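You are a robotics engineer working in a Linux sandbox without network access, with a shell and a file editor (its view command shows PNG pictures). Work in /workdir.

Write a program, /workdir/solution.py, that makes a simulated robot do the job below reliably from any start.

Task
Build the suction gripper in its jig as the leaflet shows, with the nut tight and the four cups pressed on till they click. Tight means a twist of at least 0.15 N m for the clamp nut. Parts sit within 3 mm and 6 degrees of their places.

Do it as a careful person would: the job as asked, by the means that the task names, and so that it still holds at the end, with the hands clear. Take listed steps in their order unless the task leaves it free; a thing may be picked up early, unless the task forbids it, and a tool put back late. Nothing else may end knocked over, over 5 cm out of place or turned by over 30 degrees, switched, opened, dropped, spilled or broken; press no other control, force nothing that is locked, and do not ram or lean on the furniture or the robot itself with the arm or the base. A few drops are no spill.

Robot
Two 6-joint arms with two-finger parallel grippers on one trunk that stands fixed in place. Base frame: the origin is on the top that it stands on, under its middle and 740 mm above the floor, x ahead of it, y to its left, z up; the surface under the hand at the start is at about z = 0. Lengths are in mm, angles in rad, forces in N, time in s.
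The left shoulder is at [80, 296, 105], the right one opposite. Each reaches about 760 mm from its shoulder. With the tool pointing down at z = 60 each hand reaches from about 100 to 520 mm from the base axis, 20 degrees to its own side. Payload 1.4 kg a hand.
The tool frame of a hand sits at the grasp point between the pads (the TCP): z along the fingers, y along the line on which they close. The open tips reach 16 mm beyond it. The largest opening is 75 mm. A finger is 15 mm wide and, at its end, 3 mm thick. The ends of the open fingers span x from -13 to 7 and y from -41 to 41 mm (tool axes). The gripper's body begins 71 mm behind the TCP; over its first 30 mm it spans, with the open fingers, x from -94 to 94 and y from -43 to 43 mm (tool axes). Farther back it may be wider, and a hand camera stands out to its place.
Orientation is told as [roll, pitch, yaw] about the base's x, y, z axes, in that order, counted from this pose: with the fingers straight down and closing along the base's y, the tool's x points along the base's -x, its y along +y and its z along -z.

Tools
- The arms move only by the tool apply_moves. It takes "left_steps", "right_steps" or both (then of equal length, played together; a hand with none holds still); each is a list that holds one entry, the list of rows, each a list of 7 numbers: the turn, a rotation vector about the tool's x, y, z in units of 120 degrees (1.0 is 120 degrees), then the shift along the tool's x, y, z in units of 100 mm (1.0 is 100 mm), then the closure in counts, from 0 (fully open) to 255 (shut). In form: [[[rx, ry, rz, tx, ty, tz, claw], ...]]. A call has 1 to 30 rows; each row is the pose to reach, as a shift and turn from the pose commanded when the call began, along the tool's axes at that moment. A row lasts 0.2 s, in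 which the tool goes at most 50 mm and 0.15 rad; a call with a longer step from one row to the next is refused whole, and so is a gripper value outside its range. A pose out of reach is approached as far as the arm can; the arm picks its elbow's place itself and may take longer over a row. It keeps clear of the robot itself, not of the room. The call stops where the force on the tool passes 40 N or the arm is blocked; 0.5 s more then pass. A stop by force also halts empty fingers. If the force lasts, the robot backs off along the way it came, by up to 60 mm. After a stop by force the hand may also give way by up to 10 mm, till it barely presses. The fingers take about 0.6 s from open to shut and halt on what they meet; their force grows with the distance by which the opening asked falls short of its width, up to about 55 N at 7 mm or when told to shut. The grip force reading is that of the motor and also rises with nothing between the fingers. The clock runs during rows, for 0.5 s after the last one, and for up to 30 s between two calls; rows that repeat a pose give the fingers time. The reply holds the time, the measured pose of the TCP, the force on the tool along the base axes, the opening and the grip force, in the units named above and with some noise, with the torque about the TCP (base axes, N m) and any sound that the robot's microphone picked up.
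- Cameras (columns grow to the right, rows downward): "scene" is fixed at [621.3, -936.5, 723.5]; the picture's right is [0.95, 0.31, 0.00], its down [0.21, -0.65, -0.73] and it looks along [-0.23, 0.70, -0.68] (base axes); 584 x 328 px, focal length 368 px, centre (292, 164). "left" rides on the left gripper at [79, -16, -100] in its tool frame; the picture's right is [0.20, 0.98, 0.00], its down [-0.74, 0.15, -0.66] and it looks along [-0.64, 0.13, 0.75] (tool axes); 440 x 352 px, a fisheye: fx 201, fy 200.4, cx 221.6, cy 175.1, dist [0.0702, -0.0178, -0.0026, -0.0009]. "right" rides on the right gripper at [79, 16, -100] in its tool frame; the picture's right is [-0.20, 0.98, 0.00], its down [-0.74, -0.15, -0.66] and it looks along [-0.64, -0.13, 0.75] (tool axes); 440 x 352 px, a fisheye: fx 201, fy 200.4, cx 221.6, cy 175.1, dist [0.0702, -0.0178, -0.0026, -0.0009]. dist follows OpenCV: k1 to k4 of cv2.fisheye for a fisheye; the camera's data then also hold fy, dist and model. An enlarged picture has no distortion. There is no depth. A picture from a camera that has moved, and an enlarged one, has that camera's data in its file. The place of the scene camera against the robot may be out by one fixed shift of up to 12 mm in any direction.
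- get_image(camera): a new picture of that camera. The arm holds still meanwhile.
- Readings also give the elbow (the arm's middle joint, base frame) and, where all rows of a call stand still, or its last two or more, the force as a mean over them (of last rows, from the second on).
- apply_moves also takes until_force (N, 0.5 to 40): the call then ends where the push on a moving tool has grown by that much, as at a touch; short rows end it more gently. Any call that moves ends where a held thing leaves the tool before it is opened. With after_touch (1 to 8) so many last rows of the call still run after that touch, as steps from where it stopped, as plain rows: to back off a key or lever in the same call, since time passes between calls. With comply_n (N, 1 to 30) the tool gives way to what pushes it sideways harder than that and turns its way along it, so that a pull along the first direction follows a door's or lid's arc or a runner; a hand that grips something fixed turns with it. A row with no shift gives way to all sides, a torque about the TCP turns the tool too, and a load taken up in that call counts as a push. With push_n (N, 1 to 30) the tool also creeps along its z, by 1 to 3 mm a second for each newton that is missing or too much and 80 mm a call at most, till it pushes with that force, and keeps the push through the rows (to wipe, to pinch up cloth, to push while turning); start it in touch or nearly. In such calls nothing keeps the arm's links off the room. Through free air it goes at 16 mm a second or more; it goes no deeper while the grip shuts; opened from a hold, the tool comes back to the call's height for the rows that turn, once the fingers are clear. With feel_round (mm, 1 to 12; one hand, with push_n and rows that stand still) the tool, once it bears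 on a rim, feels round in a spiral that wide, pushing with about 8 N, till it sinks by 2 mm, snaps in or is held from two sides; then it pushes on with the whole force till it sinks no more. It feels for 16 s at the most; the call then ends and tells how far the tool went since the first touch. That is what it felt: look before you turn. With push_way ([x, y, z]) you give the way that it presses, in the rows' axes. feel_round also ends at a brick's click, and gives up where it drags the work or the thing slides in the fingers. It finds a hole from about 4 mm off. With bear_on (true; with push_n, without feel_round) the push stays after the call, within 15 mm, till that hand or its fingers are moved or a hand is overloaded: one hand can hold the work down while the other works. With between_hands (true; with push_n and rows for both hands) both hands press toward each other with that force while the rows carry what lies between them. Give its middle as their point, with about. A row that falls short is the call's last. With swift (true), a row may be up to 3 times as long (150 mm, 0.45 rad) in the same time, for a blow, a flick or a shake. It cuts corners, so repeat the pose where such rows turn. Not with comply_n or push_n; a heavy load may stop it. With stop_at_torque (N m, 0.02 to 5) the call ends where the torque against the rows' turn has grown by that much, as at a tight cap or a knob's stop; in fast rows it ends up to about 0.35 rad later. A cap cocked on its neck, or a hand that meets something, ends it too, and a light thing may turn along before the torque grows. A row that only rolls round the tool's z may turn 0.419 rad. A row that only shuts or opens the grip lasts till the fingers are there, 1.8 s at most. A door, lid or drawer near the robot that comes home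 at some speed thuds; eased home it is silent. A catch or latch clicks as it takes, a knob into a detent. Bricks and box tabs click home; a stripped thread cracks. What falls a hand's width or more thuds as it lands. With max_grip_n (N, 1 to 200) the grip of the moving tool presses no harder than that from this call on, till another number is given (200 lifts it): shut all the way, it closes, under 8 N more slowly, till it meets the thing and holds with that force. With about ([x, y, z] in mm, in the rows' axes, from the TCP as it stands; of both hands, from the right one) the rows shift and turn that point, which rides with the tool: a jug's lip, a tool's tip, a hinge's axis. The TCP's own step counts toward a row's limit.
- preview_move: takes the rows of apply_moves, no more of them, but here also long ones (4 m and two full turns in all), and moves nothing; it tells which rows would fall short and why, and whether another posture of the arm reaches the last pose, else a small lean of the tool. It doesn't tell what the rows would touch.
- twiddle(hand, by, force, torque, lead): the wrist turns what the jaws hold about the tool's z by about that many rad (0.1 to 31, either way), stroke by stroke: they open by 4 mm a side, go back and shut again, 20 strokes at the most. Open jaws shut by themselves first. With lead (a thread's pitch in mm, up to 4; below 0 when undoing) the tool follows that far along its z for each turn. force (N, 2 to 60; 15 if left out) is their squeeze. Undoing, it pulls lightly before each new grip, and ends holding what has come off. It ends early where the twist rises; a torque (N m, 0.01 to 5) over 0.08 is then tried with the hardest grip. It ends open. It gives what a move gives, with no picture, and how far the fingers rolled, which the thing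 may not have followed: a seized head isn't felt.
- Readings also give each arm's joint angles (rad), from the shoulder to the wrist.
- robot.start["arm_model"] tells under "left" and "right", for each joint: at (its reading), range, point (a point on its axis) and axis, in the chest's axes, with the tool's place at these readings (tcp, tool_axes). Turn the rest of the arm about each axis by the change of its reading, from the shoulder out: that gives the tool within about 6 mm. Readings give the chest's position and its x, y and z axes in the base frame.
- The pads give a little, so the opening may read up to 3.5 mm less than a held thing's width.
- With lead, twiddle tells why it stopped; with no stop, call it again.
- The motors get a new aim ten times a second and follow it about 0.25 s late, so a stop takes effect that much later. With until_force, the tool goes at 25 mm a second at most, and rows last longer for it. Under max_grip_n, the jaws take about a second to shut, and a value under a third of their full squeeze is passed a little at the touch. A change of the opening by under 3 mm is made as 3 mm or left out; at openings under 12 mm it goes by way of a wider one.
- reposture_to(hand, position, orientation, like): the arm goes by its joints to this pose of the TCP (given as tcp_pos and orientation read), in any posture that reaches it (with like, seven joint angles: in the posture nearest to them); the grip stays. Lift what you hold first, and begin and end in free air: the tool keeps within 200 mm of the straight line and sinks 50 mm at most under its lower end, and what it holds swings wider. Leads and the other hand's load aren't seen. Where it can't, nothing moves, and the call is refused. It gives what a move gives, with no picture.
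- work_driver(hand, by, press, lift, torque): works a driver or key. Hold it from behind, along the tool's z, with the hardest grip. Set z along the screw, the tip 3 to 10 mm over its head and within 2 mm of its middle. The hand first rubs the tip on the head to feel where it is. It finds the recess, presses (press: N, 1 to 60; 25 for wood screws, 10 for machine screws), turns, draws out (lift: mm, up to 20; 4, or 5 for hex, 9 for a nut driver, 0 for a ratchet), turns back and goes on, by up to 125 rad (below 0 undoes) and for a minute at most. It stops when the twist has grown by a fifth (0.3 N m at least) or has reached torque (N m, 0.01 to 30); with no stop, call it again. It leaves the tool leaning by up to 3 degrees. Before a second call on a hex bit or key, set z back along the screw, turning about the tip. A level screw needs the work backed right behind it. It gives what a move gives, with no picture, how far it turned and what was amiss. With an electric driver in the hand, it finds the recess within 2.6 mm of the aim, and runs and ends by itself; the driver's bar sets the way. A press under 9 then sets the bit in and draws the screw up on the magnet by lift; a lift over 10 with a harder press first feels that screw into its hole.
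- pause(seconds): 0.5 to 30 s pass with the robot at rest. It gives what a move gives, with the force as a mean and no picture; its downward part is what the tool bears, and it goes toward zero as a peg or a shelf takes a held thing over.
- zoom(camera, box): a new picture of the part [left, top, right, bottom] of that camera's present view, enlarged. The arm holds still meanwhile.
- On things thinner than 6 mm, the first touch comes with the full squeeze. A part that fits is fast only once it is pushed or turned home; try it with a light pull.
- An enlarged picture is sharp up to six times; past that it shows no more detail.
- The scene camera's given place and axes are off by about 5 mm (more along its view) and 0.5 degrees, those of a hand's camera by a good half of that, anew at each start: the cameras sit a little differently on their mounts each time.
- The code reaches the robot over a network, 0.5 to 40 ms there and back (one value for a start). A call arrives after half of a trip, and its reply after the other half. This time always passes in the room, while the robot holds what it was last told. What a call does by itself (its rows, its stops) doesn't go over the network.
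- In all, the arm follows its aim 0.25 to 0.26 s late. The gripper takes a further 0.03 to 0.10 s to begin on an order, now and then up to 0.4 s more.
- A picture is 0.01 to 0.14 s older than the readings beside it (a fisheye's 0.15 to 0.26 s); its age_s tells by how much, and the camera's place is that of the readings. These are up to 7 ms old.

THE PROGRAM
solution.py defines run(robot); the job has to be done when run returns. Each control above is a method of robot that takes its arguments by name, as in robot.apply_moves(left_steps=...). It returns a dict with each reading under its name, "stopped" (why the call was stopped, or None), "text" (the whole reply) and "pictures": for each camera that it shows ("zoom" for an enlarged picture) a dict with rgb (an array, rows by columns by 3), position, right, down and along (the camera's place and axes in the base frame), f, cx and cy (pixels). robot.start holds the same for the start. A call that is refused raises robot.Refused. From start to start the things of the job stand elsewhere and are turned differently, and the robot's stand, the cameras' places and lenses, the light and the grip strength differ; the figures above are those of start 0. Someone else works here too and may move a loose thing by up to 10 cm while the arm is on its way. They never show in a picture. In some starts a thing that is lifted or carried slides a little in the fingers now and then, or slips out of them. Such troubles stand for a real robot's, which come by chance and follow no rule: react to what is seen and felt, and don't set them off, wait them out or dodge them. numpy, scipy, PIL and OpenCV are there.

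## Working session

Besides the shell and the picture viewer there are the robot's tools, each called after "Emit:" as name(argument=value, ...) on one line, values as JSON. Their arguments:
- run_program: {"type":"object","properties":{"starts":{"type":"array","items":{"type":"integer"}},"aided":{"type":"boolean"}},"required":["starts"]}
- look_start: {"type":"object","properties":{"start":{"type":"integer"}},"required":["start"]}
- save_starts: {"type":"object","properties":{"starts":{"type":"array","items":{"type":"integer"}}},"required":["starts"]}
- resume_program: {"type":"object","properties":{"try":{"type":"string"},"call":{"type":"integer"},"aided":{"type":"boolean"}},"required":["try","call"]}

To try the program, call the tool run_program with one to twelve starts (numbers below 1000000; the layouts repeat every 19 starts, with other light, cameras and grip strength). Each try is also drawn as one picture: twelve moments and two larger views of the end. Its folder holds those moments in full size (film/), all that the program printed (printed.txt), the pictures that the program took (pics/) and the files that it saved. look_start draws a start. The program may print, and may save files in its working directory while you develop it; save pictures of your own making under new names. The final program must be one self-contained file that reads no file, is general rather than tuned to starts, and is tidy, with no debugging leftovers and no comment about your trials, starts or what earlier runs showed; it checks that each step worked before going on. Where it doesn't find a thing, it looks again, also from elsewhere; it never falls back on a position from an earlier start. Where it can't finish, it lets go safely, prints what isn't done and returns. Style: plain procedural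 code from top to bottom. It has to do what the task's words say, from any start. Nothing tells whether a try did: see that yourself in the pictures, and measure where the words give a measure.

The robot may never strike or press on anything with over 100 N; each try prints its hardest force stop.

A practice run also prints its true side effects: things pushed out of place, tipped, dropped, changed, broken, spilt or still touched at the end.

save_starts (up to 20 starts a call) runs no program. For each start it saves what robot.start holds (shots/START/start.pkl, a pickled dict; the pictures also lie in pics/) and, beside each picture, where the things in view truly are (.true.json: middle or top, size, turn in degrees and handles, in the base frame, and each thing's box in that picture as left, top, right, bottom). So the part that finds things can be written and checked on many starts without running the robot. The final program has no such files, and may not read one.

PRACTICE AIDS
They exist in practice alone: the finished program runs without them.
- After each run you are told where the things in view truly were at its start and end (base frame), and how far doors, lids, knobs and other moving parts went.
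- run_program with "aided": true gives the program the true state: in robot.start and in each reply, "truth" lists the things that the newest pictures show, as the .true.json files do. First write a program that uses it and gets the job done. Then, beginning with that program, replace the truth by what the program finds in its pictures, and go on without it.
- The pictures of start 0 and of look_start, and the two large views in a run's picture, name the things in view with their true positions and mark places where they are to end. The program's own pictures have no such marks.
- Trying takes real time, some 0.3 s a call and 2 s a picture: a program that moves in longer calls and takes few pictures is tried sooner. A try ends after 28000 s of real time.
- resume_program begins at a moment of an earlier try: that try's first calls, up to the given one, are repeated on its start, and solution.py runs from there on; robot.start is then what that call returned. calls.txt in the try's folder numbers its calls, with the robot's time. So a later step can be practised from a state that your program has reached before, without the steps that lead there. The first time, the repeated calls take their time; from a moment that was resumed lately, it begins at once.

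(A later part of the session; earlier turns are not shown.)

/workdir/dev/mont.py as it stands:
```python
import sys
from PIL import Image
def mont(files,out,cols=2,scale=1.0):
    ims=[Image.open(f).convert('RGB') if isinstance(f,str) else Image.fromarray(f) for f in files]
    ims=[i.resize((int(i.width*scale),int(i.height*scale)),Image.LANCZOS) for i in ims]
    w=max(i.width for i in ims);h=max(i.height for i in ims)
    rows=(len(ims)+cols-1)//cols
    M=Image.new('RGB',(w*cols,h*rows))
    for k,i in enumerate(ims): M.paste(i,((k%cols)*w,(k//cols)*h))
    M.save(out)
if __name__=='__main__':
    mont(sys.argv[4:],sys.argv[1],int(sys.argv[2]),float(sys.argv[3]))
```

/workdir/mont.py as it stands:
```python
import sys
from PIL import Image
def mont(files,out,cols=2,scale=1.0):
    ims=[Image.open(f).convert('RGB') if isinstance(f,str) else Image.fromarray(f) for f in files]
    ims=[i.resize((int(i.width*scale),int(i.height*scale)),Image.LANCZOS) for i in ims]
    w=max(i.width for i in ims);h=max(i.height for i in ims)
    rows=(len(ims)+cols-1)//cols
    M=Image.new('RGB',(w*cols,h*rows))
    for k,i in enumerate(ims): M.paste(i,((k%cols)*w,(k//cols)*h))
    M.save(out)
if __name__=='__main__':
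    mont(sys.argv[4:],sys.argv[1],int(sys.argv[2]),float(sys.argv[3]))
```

```bash
cd /workdir; cat src/75_fasten.py src/80_job.py; cat dev/t_r.py dev/debug.py
```

```text
# ---------------------------------------------------------- the nut, the cups

PITCH = 1.25


def circle(hand, seat, height, drop=0.0):
    """Joint angles that take the upright tool clockwise round the nut, as far as the wrist allows."""
    way = seat[:2, 3] - S[hand]["base"][:2]
    turns, hold = np.linspace(-2, 2, 33), GRIPS["nut"]["holds"][0][2]
    tools = np.array([upright(*seat[:2, 3], np.arctan2(way[1], way[0]) - a, seat[2, 3] + hold + height - drop * a / 4)
                      @ DOWN @ shift(-PAD + [1.5, 0, 0]) for a in turns])
    path = angles_for(hand, tools)
    room, _ = clearance(tools, gripper_balls(hand, 45), surroundings(hand, things(state="built") + [S["jig"]]))
    return path[in_range(path, 0.05) & (room > 5)]


def twist_home(hand):
    """Twists the nut with over twice what is asked. Returns whether it stands still under that."""
    arm = S[hand]
    set_gap(hand, 0)
    for _ in range(14):
        q = arm["q"]
        order = q + bearing(hand, PAD, [0, 0, 0], -620)
        send(hand, [*np.linspace(q, order, 3), *[order] * 4])
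        log("   twist", (arm["q"] - q) * 1000, arm["torque"], arm["gap"])  # dev
        tight = abs(arm["q"][5] - q[5]) < 0.012 and abs(arm["torque"][2]) > 0.2 and holding(hand)
        if tight or arm["q"][5] > 1.9:
            break
    send(hand, [arm["q"]] * 2)
    return tight


def tighten(hand, seat):
    """Screws the held nut down, stroke by stroke. Returns whether it is tight."""
    arm, height, snug = S[hand], THREAD, False
    for _ in range(20):
        if snug and twist_home(hand):
            return True
        set_gap(hand, 0, 18)
        if not holding(hand):
            return False
        path, heading, before = circle(hand, seat, height + 0.5, PITCH * 4 / (2 * np.pi)), yaw_of(tool_at(hand)), len(S["heard"])
        follow(hand, np.vstack([arm["q"], path[path[:, 5] > arm["q"][5] + 0.05]]), lead=bearing(hand, PAD, [0, 0, -2]), stop_at_torque=0.2)
        height = max(height - PITCH * ((heading - yaw_of(tool_at(hand)) + 0.3) % (2 * np.pi) - 0.3) / (2 * np.pi), 0)
        snug = "torque grew" in S["heard"][before:] or height == 0
        log("   stroke", round(height, 1), snug, arm["gap"], moved(inv(seat) @ tool_at(hand), PAD), arm["torque"])  # dev
        if not snug or arm["q"][5] > 1.3:
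            set_gap(hand, 42)
            path = circle(hand, seat, height + 0.5)[::-1]
            follow(hand, np.vstack([arm["q"], path[path[:, 5] < arm["q"][5]]]))
    return False


def press_home(hand, since):
    """Pushes the held cup down, harder each time. Returns whether it has clicked."""
    arm = S[hand]
    for push in (19, 26, 32, 36):
        q = arm["q"]
        down = q + lag(q, SHOULDER) + bearing(hand, arm["grip"][:3, 3], [0, 0, -push])
        send(hand, [*np.linspace(q, down, 4)[1:], down, down, *np.linspace(down, q, 3)[1:], q])
        if re.search("snap|click", S["heard"][since:]):
            return True
    return False


# ------------------------------------------------------------------ the job

def seats():
    """Each part's place in the jig, in the leaflet's order; of two like places, the farther one comes first."""
    jig, base = S["front"], S[S["main"]]["base"]
    posts = sorted(SEATS, key=lambda xy: -norm(moved(jig, [*xy, 0]) - base))
    order = [("hub", 0, 0, FLOOR), *[("stem", x, y, FLOOR) for x, y in posts], ("long arm", 0, 0, 32.5), ("short arm", 0, 0, 32.5),
             ("ejector", 0, 0, 48.5), ("nut", 0, 0, 70.5), *[("spring", x, y, 48.5) for x, y in posts], *[("cup", x, y, 72.5) for x, y in posts]]
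    return [(kind, jig @ shift(x, y, z)) for kind, x, y, z in order]


def fit_in(hand, seat):
    """Seats the held part, makes it fast if it needs that, and lets go. Returns whether it sits there."""
    arm, thing, since = S[hand], S[hand]["load"], len(S["heard"])
    kind, seen = thing["kind"], insert(hand, seat)
    if seen is None or (kind == "nut" and not tighten(hand, seen)) or (kind == "cup" and not press_home(hand, since)):
        return False
    seat = nearest_twin(kind, seat, seen)
    grasp = inv(seat) @ tool_at(hand)
    let_go(hand, "built", seat)
    height = inspect(hand, thing)
    if height is None or height > 3: log("INSPECT FAILED", height)  # dev
    if height is None:
        forget(thing)
    elif height > 3 and kind not in ("nut", "cup"):
        thing["pose"] = shift(0, 0, height) @ seat
        grab(hand, thing, grasp)
    return height is not None and height <= 3


def unload(hand):
    """Frees a hand after a step that failed: it sets its part down, or strikes it off if that has been dropped."""
    arm, thing = S[hand], S[hand]["load"]
    log("UNLOAD", thing["kind"], arm["gap"])  # dev
    checkpoint("unload")  # dev
    rise(hand, max(110 - tool_at(hand)[2, 3], GRIPS[thing["kind"]]["entry"] + 15))
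    for place in resting_places(thing, 6)[0]:
        if not holding(hand) or put(hand, place):
            break
    if arm["load"] and not holding(hand):
        thing["pose"], arm["load"] = tool_at(hand), None
        forget(thing)
        set_gap(hand, 75)


def bring(kind, seat):
    """Brings one part to its seat. Returns whether it is there."""
    for _ in range(10):
        if not things(kind, "loose"):
            search([kind])
        loose = sorted(things(kind, "loose"), key=lambda thing: norm(thing["pose"][:2, 3] - S[S["main"]]["base"][:2]))
        thing, step = next(((thing, step) for thing in loose for step in [plan(thing, seat)] if step), (None, None))
        if step is None:
            if not (loose and kind.endswith("arm") and rake(loose[0])):
                return False
            continue
        hand, grasp, place = step
        if not (approach(hand, thing, grasp, wide_gap(kind)) and grab(hand, thing, grasp)):
            thing["failures"].append(hand)
            continue
        checkpoint("held " + kind)  # dev
        if place is not None:
            put(hand, place)
        elif fit_in(hand, seat):
            return True
        if S[hand]["load"]:
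            unload(hand)
        if thing["state"] == "built":
            break
    return False


def build():
    """Brings all parts to their seats. Returns what is left undone, if anything."""
    order = seats()
    for step, (kind, seat) in enumerate(order):
        if step < len(things(state="built")): continue  # dev
        checkpoint("before %d %s" % (step, kind))  # dev
        if not bring(kind, seat):
            return "these parts are not in place: " + ", ".join(kind for kind, _ in order[step:])


def withdraw():
    """Sets down whatever is still held, and parks both arms clear of the work."""
    for hand in sorted(HANDS, key=lambda hand: hand != S["working"]):
        if S[hand]["load"]:
            unload(hand)
        if not S[hand]["load"] and norm(S[hand]["q"] - S[hand]["rest"]) > 0.2:
            travel(hand, S[hand]["rest"], 75)


def run(robot):
    robot = Counted(robot)  # dev
    begin(robot)
    try:
        undone = survey() or build()
    except robot.Refused as refusal:
        undone = "the robot refused a move: %s" % refusal
    checkpoint("end")  # dev
    with contextlib.suppress(robot.Refused):
        withdraw()
    print("Not done: " + undone if undone else "The gripper is built.")
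def run(robot):
    resume(robot, STATE)
    for hand in HANDS:
        if S[hand]["load"]:
            kind, seat = seats()[len(things(state="built"))]
            if not fit_in(hand, seat) and S[hand]["load"]: unload(hand)
    undone = build()
    withdraw()
    print(undone)


np.set_printoptions(precision=2, suppress=True, linewidth=250)
import time, pickle
T0 = time.time()
def log(*a):
    with open("log.txt", "a") as f:
        print("%4.0f %4.0f #%d" % (time.time() - T0, S.get("t", 0), S.get("calls", 0)), *a, file=f)
def show(name, p, drawn, others=()):
    im = (255 * (np.clip(p["rgb"], 0, 255) / 255.) ** 0.65).astype(np.uint8)
    for i, (sh, T) in enumerate(drawn):
        pts, n, ch = outline(p, sh, T, list(others) + [b for j, b in enumerate(drawn) if j != i], 400, True)
        if not len(pts): continue
        uv = pixels(p, moved(T, pts)); off, st = matches(p, uv, n, None, 2.5)
        for u, o, s in zip(uv, off, st):
            cv2.circle(im, tuple((u * 16).round().astype(int)), 13, (0, 255, 0) if abs(o) < 1.2 and s > 1.8 else (255, 0, 255), -1, cv2.LINE_AA, 4)
    cv2.putText(im, "#%d %s" % (S.get("calls", 0), name), (4, 14), 0, .5, (255, 255, 0))
    cv2.imwrite("v%04d_%s.jpg" % (S.get("calls", 0), name.replace(" ", "_")), im[..., ::-1])
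def data(*a):
    with open("data.pkl", "ab") as f: pickle.dump((S.get("calls", 0),) + a, f)
def milli(T): return vector(T) * [1, 1, 1, 1000, 1000, 1000]
def resume(robot, file):
    S.update(pickle.load(open(file, "rb"))); S["robot"] = Counted(robot)
def checkpoint(name):
    bare = lambda p: {k: v for k, v in p.items() if k not in ("rgb", "balanced", "planes", "tints")}
    keep = {k: (dict(v, fisheye=bare(v["fisheye"])) if k in HANDS else bare(v) if k == "scene" else v) for k, v in S.items() if k != "robot"}
    pickle.dump(keep, open("state_%04d.pkl" % S.get("calls", 0), "wb"))
    log("checkpoint", name)
class Counted:
    def __init__(self, robot): self.robot = robot; self.start = robot.start; self.Refused = robot.Refused
    def __getattr__(self, name):
        def call(**k):
            r = getattr(self.robot, name)(**k)
            S["calls"] = S.get("calls", 0) + 1
            if r.get("truth"): S["truth"] = r["truth"]
            if name in ("zoom", "get_image"):
                self.n = self.__dict__.get("n", 0) + 1
                light = {k: ({a: (b if a != "sightings" else [{c: d for c, d in s.items() if c != "picture"} for s in b]) for a, b in v.items() if a != "fisheye"} if k in HANDS else v) for k, v in S.items() if k not in ("robot", "scene", "heard", "overview")}
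                pickle.dump((self.n, light), open("meta_%04d.pkl" % S["calls"], "wb"))
            return r
        return call
class Stop(Exception): pass
```

```bash
cd /workdir; cat dev/f.sh dev/sum.sh; cat dev/lib.py | head -120; ls runs | tail -20; grep -h -E "UNLOAD|NOT HELD|FORGET|lost " runs/04[01]*/log.txt | head -5; for d in runs/040* runs/041*; do echo $d; grep -E "UNLOAD|NOT HELD|FORGET" $d/log.txt | cut -c1-90 | head -6; done
```

```text
f () 
{ 
    awk -v a=$2 -v b=$3 '{n=substr($3,2)+0} n>=a&&n<=b' runs/${R}_start$1/log.txt | grep -v "checkpoint\|relocate\| loose \| jig \|stock" | sed 's/  */ /g; s/\[ /[/g; s/^ //' | cut -d' ' -f3- | cut -c1-${4:-150}
}
g () 
{ 
    awk -v a=$2 -v b=$3 '{n=substr($3,2)+0} n>=a&&n<=b' runs/${R}_start$1/log.txt | grep "$4" | sed 's/  */ /g; s/\[ /[/g; s/^ //' | cut -d' ' -f3- | cut -c1-${5:-110}
}
#!/bin/bash
# sum.sh run [n]: notable lines of every start of a run
for d in /workdir/runs/$1_*; do echo "== $(basename $d) $(tail -1 $d/log.txt | awk '{print $1"s real",$2"s"}') $(tail -1 $d/printed.txt | cut -c1-100)"
grep -h "INSPECT\|UNLOAD\|FORGET\|HEARD\|RESYNC\|no way\|NOT HELD\|anchor\|to \[\|LOST\|RETRY\|NOT THERE\|raked" $d/log.txt | grep -v "heard: snap\|torque grew" | sed 's/  */ /g; s/^ //' | cut -d' ' -f3- | cut -c1-140 | uniq -f1 | head -${2:-8}; done
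import glob,pickle,json,sys,os,time
for _f in sorted(glob.glob('/workdir/src/*.py')): exec(compile(open(_f).read(),_f,'exec'))
def log(*a): print(*a)
def show(*a): pass
def data(*a): pass
def milli(T): return vector(T) * [1, 1, 1, 1000, 1000, 1000]
from PIL import Image
sys.path.insert(0,'/workdir/dev')
from mont import mont
np.set_printoptions(precision=2,suppress=True,linewidth=200)
for _h,_y in (('left',300),('right',-300)): S.setdefault(_h,{})['base']=np.array([60,_y,105.])
def loadpic(f):
    p=json.load(open(f[:-4]+'.json')); p['rgb']=np.array(Image.open(f).convert('RGB')); return prepared(p)
def gam(im): return (255*(im/255.)**0.65).astype(np.uint8)
def overlay(p,bodies,others=(),k=2):
    im=cv2.resize(gam(p['rgb']),None,fx=k,fy=k,interpolation=cv2.INTER_CUBIC)
    for i,(sh,T) in enumerate(bodies):
        pts,n,ch=outline(p,sh,T,list(others)+[b for j,b in enumerate(bodies) if j!=i],2000,True)
        if not len(pts): continue
        uv=pixels(p,moved(T,pts)); off,st=matches(p,uv,n,None,2.5)
        for u,o,s in zip(uv,off,st):
            cv2.circle(im,tuple((((u+.5)*k-.5)*16).round().astype(int)),20,(0,255,0) if abs(o)<1.2 and s>1.8 else (255,0,255),-1,cv2.LINE_AA,4)
    return im
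def readT(r,h):
    T=np.eye(4); T[:3,:3]=Rotation.from_euler('xyz',r[h+'_orientation']).as_matrix()
    return shift(r[h+'_tcp_pos'])@T@DOWN
def cost(views,reach=3):
    tot=0;n=0
    for p,sh,T,others in views:
        pts,nr,ch=outline(p,sh,T,others,2000)
        if not len(pts): continue
        off,st=matches(p,pixels(p,moved(T,pts)),nr,ch,reach)
        tot+=np.sum(np.where(st>1.5,1-np.exp(-(off/(reach/2.5))**2),1)); n+=len(pts)
    return tot/n
def descend(f,x,steps,rounds=6,shrink=.6):
    x=np.array(x,float); steps=np.array(steps,float)*np.ones(len(x)); best=f(x)
    for r in range(rounds):
        for i in range(len(x)):
            if not steps[i]: continue
            for s in (1,-1):
                moved_=False
                while True:
                    y=x.copy(); y[i]+=s*steps[i]; c=f(y)
                    if c<best: best,x,moved_=c,y,True
                    else: break
                if moved_: break
        steps*=shrink
    return x,best
def rawpic(f):
    p=json.load(open(f[:-4]+'.json')); p['rgb']=np.array(Image.open(f).convert('RGB')); return p
class Replay:
    """gives back the pictures of a run from call n on"""
    def __init__(m,run,n): m.files=[f for f in sorted(glob.glob(f'/workdir/runs/{run}/pics/*.png')) if int(os.path.basename(f).split('_')[0])>=n]
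    def get_image(m,camera): return dict(pictures={camera:rawpic(m.files.pop(0))})
    def zoom(m,**k): return dict(pictures=dict(zoom=rawpic(m.files.pop(0))))
def state(run,n=None):
    f=sorted(glob.glob(f'/workdir/runs/{run}/state_*.pkl'))[-1] if n is None else f'/workdir/runs/{run}/state_{n:04d}.pkl'
    S.clear(); S.update(pickle.load(open(f,'rb')))
def moment(run,call,hand=None):
    """S as it was when that call's picture was taken, and the picture"""
    n,light=pickle.load(open(f'/workdir/runs/{run}/meta_{call:04d}.pkl','rb')); S.clear(); S.update(light)
    f=[f for f in sorted(glob.glob(f'/workdir/runs/{run}/pics/*.png'),key=lambda f:int(os.path.basename(f).split('_')[0])) if not os.path.basename(f).startswith('000')][n-1]
    p=prepared(rawpic(f)); hand=hand or S['working']
    if hand!='scene': p['pose']=tool_at(hand)@S[hand]['lens']
    return p
def records(run,kind=None):
    f=open(f'/workdir/runs/{run}/data.pkl','rb'); R=[]
    try:
        while True: R.append(pickle.load(f))
    except EOFError: return [r for r in R if kind in (None,r[1])]
from scipy.spatial import cKDTree
def pts_of(sh): E=np.vstack([s['edges'] for s in sh]); return E[:,:3]-E[:,12:]*[0,0,1]
def fit_dims(make,x0,sd,views,reaches=(6,5,4,3,3,2.5)):
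    """views: [picture, T, hiding, spread]; refines T in place, returns params"""
    x=np.array(x0,float); sd=np.ones(len(x))*sd; x0=x.copy()
    for reach in reaches:
        sh=make(*x); E=pts_of(sh); tree=cKDTree(E)
        dE=[]
        for i in range(len(x)):
            y=x.copy(); y[i]+=1e-5; dE.append((pts_of(make(*y))-E)/1e-5)
        H=np.diag(1/sd**2); g=(x-x0)/sd**2; tot=[]
        for v in views:
            p,T,hid,spread=v
            T=v[1]=fit_pose([p],sh,T,spread,hid,(),finish=(reach,))[0]
            pts,n,_=outline(p,sh,T,hid,faint=True); uv=pixels(p,moved(T,pts)); off,st=matches(p,uv,n,None,reach); idx=tree.query(pts)[1]
            Jx=np.array([np.sum((pixels(p,moved(T,pts+0.01*d[idx]))-uv)*n,1)/0.01 for d in dE])
            Jp=np.array([np.sum((pixels(p,moved(T@motion(e),pts))-uv)*n,1)/e.sum() for e in np.diag([.01]*3+[1e-4]*3)])
            w=np.clip((st-1)/3,0,1)/(1+(off/(0.35*reach))**2)**2
            A=np.linalg.inv((Jp*w)@Jp.T+np.diag(1/np.square(spread))); B=(Jx*w)@Jp.T
            H+=(Jx*w)@Jx.T-B@A@B.T; g+=(Jx*w)@-off-B@A@((Jp*w)@-off); tot.append(((abs(off)<1.2)&(st>1.8)).mean())
        x=x-np.linalg.solve(H,g)
    print('dims',x.round(2).tolist(),'+-',np.sqrt(np.diag(np.linalg.inv(H))).round(2).tolist(),'share',np.round(tot,2))
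    return x
def loose_view(run,call):
    p=moment(run,call); hand=S['working']; axis=rays_through(p,np.array(p['size'])/2.)
    th=min(things(state='loose'),key=lambda t:-unit(middle_of(t)-p['pose'][:3,3])@axis); kind=th['kind']
    hiding=bodies(hand,but=[th])
    T=on_table(settle_on_table(p,kind,slide(p,open_view(p,hiding),kind,th['pose'],15)[1],hiding,3,1)[0]); px=scale_at(p,T[:3,3])
    T=fit_pose([p],KINDS[kind]['shape'],T,[4,4,4,.004,.004,.05],hiding,(1.5*px,),shift(moved(T,KINDS[kind]['middle'])),finish=np.geomspace(1.2*px,2.5,4))[0]
    return kind,[p,T,hiding,[3,3,3,.002,.002,.02]]
def held_view(run,call):
    p=moment(run,call); hand=S['working']; arm=S[hand]; tool=tool_at(hand); kind=arm['load']['kind']; hiding=bodies(hand,but=[arm['load']])
    T=fit_pose([p],KINDS[kind]['shape'],tool@arm['grip'],[5,1,5,.015,.04,.02],hiding,(),tool@shift(PAD),finish=(12,8,5,3,2.5))[0]
    return kind,[p,T,hiding,[3,3,3,.02,.02,.02]]
def calls(run,pat): return [int(l.split('#')[1].split()[0]) for l in open(f'/workdir/runs/{run}/log.txt') if re.search(pat,l)]
def sheet(ims,cols=3,size=440):
    ims=[cv2.resize(i,(size,size),interpolation=cv2.INTER_AREA) for i in ims]; ims+=[ims[0]*0]*(-len(ims)%cols)
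    cv2.imwrite('/tmp/m.png',np.vstack([np.hstack(ims[i:i+cols]) for i in range(0,len(ims),cols)])[...,::-1])
037_start51
037_start52
038_start0
039_start13
039_start4
040_start191
040_start193
040_start196
040_start197
040_start198
040_start202
040_start203
040_start205
040_start206
040_start207
040_start208
041_start198
041_start202
041_start205
041_start206
 633  428 #249    lost spring []
1793 1233 #660    NOT HELD 0.0
1797 1237 #665    lost cup []
1797 1237 #665 FORGET cup [ 615.83 -280.98    1.71]
1120  764 #366 UNLOAD stem 8.6
runs/040_start191
runs/040_start193
runs/040_start196
1793 1233 #660    NOT HELD 0.0
1797 1237 #665 FORGET cup [ 615.83 -280.98    1.71]
runs/040_start197
1120  764 #366 UNLOAD stem 8.6
1335  929 #465 UNLOAD long arm 0.0
1336  931 #466 FORGET long arm [376.59  15.56 190.19]
runs/040_start198
runs/040_start202
 611  391 #206 UNLOAD hub 13.0
 842  582 #319 FORGET stem [436.97  -4.91   0.  ]
 924  651 #359 FORGET long arm [246.38 106.15   0.  ]
1730 1239 #614 FORGET spring [ 39.39 169.19   0.  ]
runs/040_start203
1592  983 #495 FORGET spring [ 432.51 -281.01   48.5 ]
runs/040_start205
runs/040_start206
runs/040_start207
 584  393 #234    NOT HELD 0.0
2019 1324 #641 UNLOAD cup 38.0
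runs/040_start208
1569 1035 #515 FORGET spring [ 393.34 -148.04   48.5 ]
runs/041_start198
 948  974 #470    NOT HELD 0.0
 959  980 #477 FORGET spring [189.95  42.97  -0.15]
runs/041_start202
runs/041_start205
1431 1636 #785 UNLOAD cup 28.4
runs/041_start206
 476  505 #270 FORGET short arm [ 726.09 -571.82    1.37]
1141 1200 #580 FORGET cup [ 435.95 -455.97    0.  ]
1412 1500 #728 FORGET cup [ 410.43 -436.23    0.3 ]
1420 1508 #733 FORGET cup [ 410.33 -434.89    0.32]
1444 1538 #750 FORGET cup [ 410.92 -434.21    0.2 ]
1456 1549 #758 FORGET cup [ 410.27 -434.54    0.28]
```

```bash
cd /workdir; source dev/f.sh; R=041; f 206 255 330 170 | head -50; R=040; f 196 645 666 150; f 207 222 240 150; R=041; f 198 455 480 150
```

```text
#259 settle [0.7, 1.4, 0.7, 0.7, 1.1] [0.49 -3.55 -3.09 -2.49 9.43 2.63]
#260 in hand 0.87 [0.38 -0.05 0.13 -0.15 -1. 2.29] 161
#260 miss 0.64
#260 hover [0.18 0.08 56.49 22.03 -9.51 -2.8 ] [-1.5 -1.8 -2.1]
#261 sunk [-0.51 -1.19 41.42 -19.63 7.39 -3.03] [-1.1 0.1 -1.2]
#262 down [-0.62 -0.68 -0.99 -7.32 5.42 -1.25] [4.8 2.6 4.7]
#266 inspect long arm 0.84 [0.12 -0.39 -0.77 -0.46 -3. 0.99]
#266 plan short arm [723.12 -573.23] left cost inf tilt 0 to [184.4 -21.65]
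#270 FORGET short arm [726.09 -571.82 1.37]
#272 search right [669.92 -470.05 15. ] 94 79 ['short arm']
#272 add short arm [724.11 -576.02 0. ] 138.20875265612355
#272 plan short arm [724.11 -576.02] left cost inf tilt 0 to [135.83 23.13]
#275 measure short arm 0.65 [-0.65 1.82 1.53] z 2.65
#278 settle [1.1] [1.74 3.27 0.23 -3.24 10.01 1.67]
#280 raked [-97.96 51.01 -8.24] [2.2 -2.6 0.1]
#282 lost short arm [array([29.32, -29.28])]
#282 plan short arm [682.07 -569.31] left cost inf tilt 0 to [139.24 13.17]
#285 measure short arm 0.97 [0.16 -0.1 -0.16] z 0.75
#288 settle [1.1] [1.99 3.32 3.29 -4.79 7.46 5.57]
#290 raked [-92.99 47.01 5.73] [-0.2 0.5 2.5]
#292 lost short arm [array([-8.4 , -20.08])]
#292 plan short arm [605.5 -551.84] right cost 7.4 tilt 35 to [348.25 51.81]
#295 measure short arm 0.85 [0.11 0.04 -0.03] z 0.82
#299 settle [1.7, 0.3] [0.63 2.07 -3.47 -3.8 7.59 4.57]
#301 closed 23.7 [-0.19 0.14 0.45 3.66 -1.92 -1.28] [-0.08 0. 0.52 0. -0.68 -0. ]
#305 in hand 0.87 [-0.05 -0.23 0.27 -0.39 -1.34 3.45] 416
#308 put [1.75 0.83 0.04 5.88 -2.89 6.04]
#311 plan short arm [346.43 52.47] right cost 2.5 tilt 12 to None
#313 leaflet 1.0 72 [-3.25 -0.87 -0.03 0.02 0.49 -3.32]
#314 measure short arm 0.98 [0.15 0.07 -0.28] z -1.15
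#318 settle [2.0, 0.9] [1.86 3.73 3.09 -2.65 8.26 6.65]
#320 closed 23.7 [0.51 -0.07 -0.52 -2.75 -0.19 1.28] [0.49 -0. -0.52 -0. -0.01 0. ]
#323 in hand 0.83 [0.1 -0.14 0.27 -0.14 -1.74 2.74] 383
#323 miss 9.21
#328 settle [1.7, 1.0, 1.2, 0.6] [0.58 0.27 -3.22 -5.66 6.52 4.01]
#329 in hand 0.92 [-0.02 -0.22 0.29 -0.16 -2.43 3.94] 407
#329 miss 0.86
#648 inspect cup 0.92 [-0.04 0.03 0.17 -0.26 -2.69 -0.84]
#648 plan cup [616.97 -280.01] right cost 3.8 tilt 35 to None
#652 measure cup 0.95 [-0.35 -0.29 0.59] z 2.33
#656 settle [1.9, 0.9] [1.89 3.17 0.07 -5.58 4.07 1.16]
#660 closed 0.0 [3.49 0.46 2.73 -6.26 5.02 2.94] [3.23 -0.02 3.28 -2.25 6.57 -3.18]
#660 NOT HELD 0.0
#662 plan cup [615.83 -280.98] right cost 4.7 tilt 35 to None
#665 close-up cup 0.21 [555.94 -235.37]
#665 lost cup []
#665 FORGET cup [615.83 -280.98 1.71]
#665 plan cup [676.05 -354.23] right cost 2.7 tilt 35 to None
#222 down [-0.53 0.31 -0.44 6.46 -0.31 1.6 ] [3.7 1.3 4.5]
#226 inspect long arm 0.76 [-0.05 0.18 -0.82 -0.31 -2.31 -0.69]
#226 plan short arm [356.06 -446.28] right cost 2.3 tilt 12 to None
#229 measure short arm 0.97 [0.09 -0.05 -0.21] z 0.39
#233 settle [2.0, 0.2] [1.92 7.42 -2.52 0.91 4.18 4.38]
#234 closed 0.0 [0.64 0.13 0.93 -0.89 4.21 2.29] [0.64 0. 1.13 0. 3.44 0. ]
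#234 NOT HELD 0.0
#236 plan short arm [355.86 -446.96] right cost 3.8 tilt 12 to None
#239 close-up short arm 0.87 [410.55 -501.9 ]
#239 lost short arm [array([54.7 , -54.94])]
#240 measure short arm 0.82 [-0.06 0.09 0.23] z 0.75
#240 plan short arm [410.43 -501.85] right cost 3.9 tilt 12 to None
#455 SLID spring 0.44 0.71 [-0.05 -0.14 -0.2 0.08 1.12 0.04]
#455 in hand 0.71 [-0.05 -0.14 -0.2 0.08 1.12 0.04] 804
#455 miss 0.21
#455 hover [-0.34 -0.01 39.4 14.25 15.83 -2.43] [-3.4 -1. -1.6]
#456 sunk [-0.22 -0.51 29.33 -3.27 -6.28 -2.99] [-3.8 -1.4 -1.7]
#457 wiggled [0.5 -0.87 23.59 -12.79 -19.26 -3.55] [-0.6 0.1 1.9]
#458 down [-1.02 0.64 -1.68 1.6 -1.13 -1.01] [1.9 -0.1 1.3]
#462 inspect spring 0.8 [-0.16 0.14 0.26 -0.42 -0.4 0.19]
#462 plan spring [188.49 44.65] right cost 2.0 tilt 12 to None
#464 leaflet 1.0 49 [-2.5 -1.62 -0. 0. -0.03 -0.25]
#465 measure spring 0.78 [0.5 -0.15 1. ] z -0.15
#468 settle [0.4] [2.48 3.37 2.06 2.6 10.02 2.42]
#470 closed 0.0 [1.31 0.19 1.88 3.06 1.98 -1.71] [1.42 -0. 1.96 -0.22 2.1 -1.05]
#470 NOT HELD 0.0
#472 plan spring [189.95 42.97] right cost 2.5 tilt 12 to None
#475 close-up spring 0.18 [178.55 116.91]
#476 close-up spring 0.18 [170.24 116.65]
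#477 close-up spring 0.13 [241.79 146.94]
#477 lost spring []
#477 FORGET spring [189.95 42.97 -0.15]
#477 plan spring [7.24 84.02] right cost 5.5 tilt 0 to None
#480 measure spring 0.78 [-0.07 0.18 0.35] z -0.18
```

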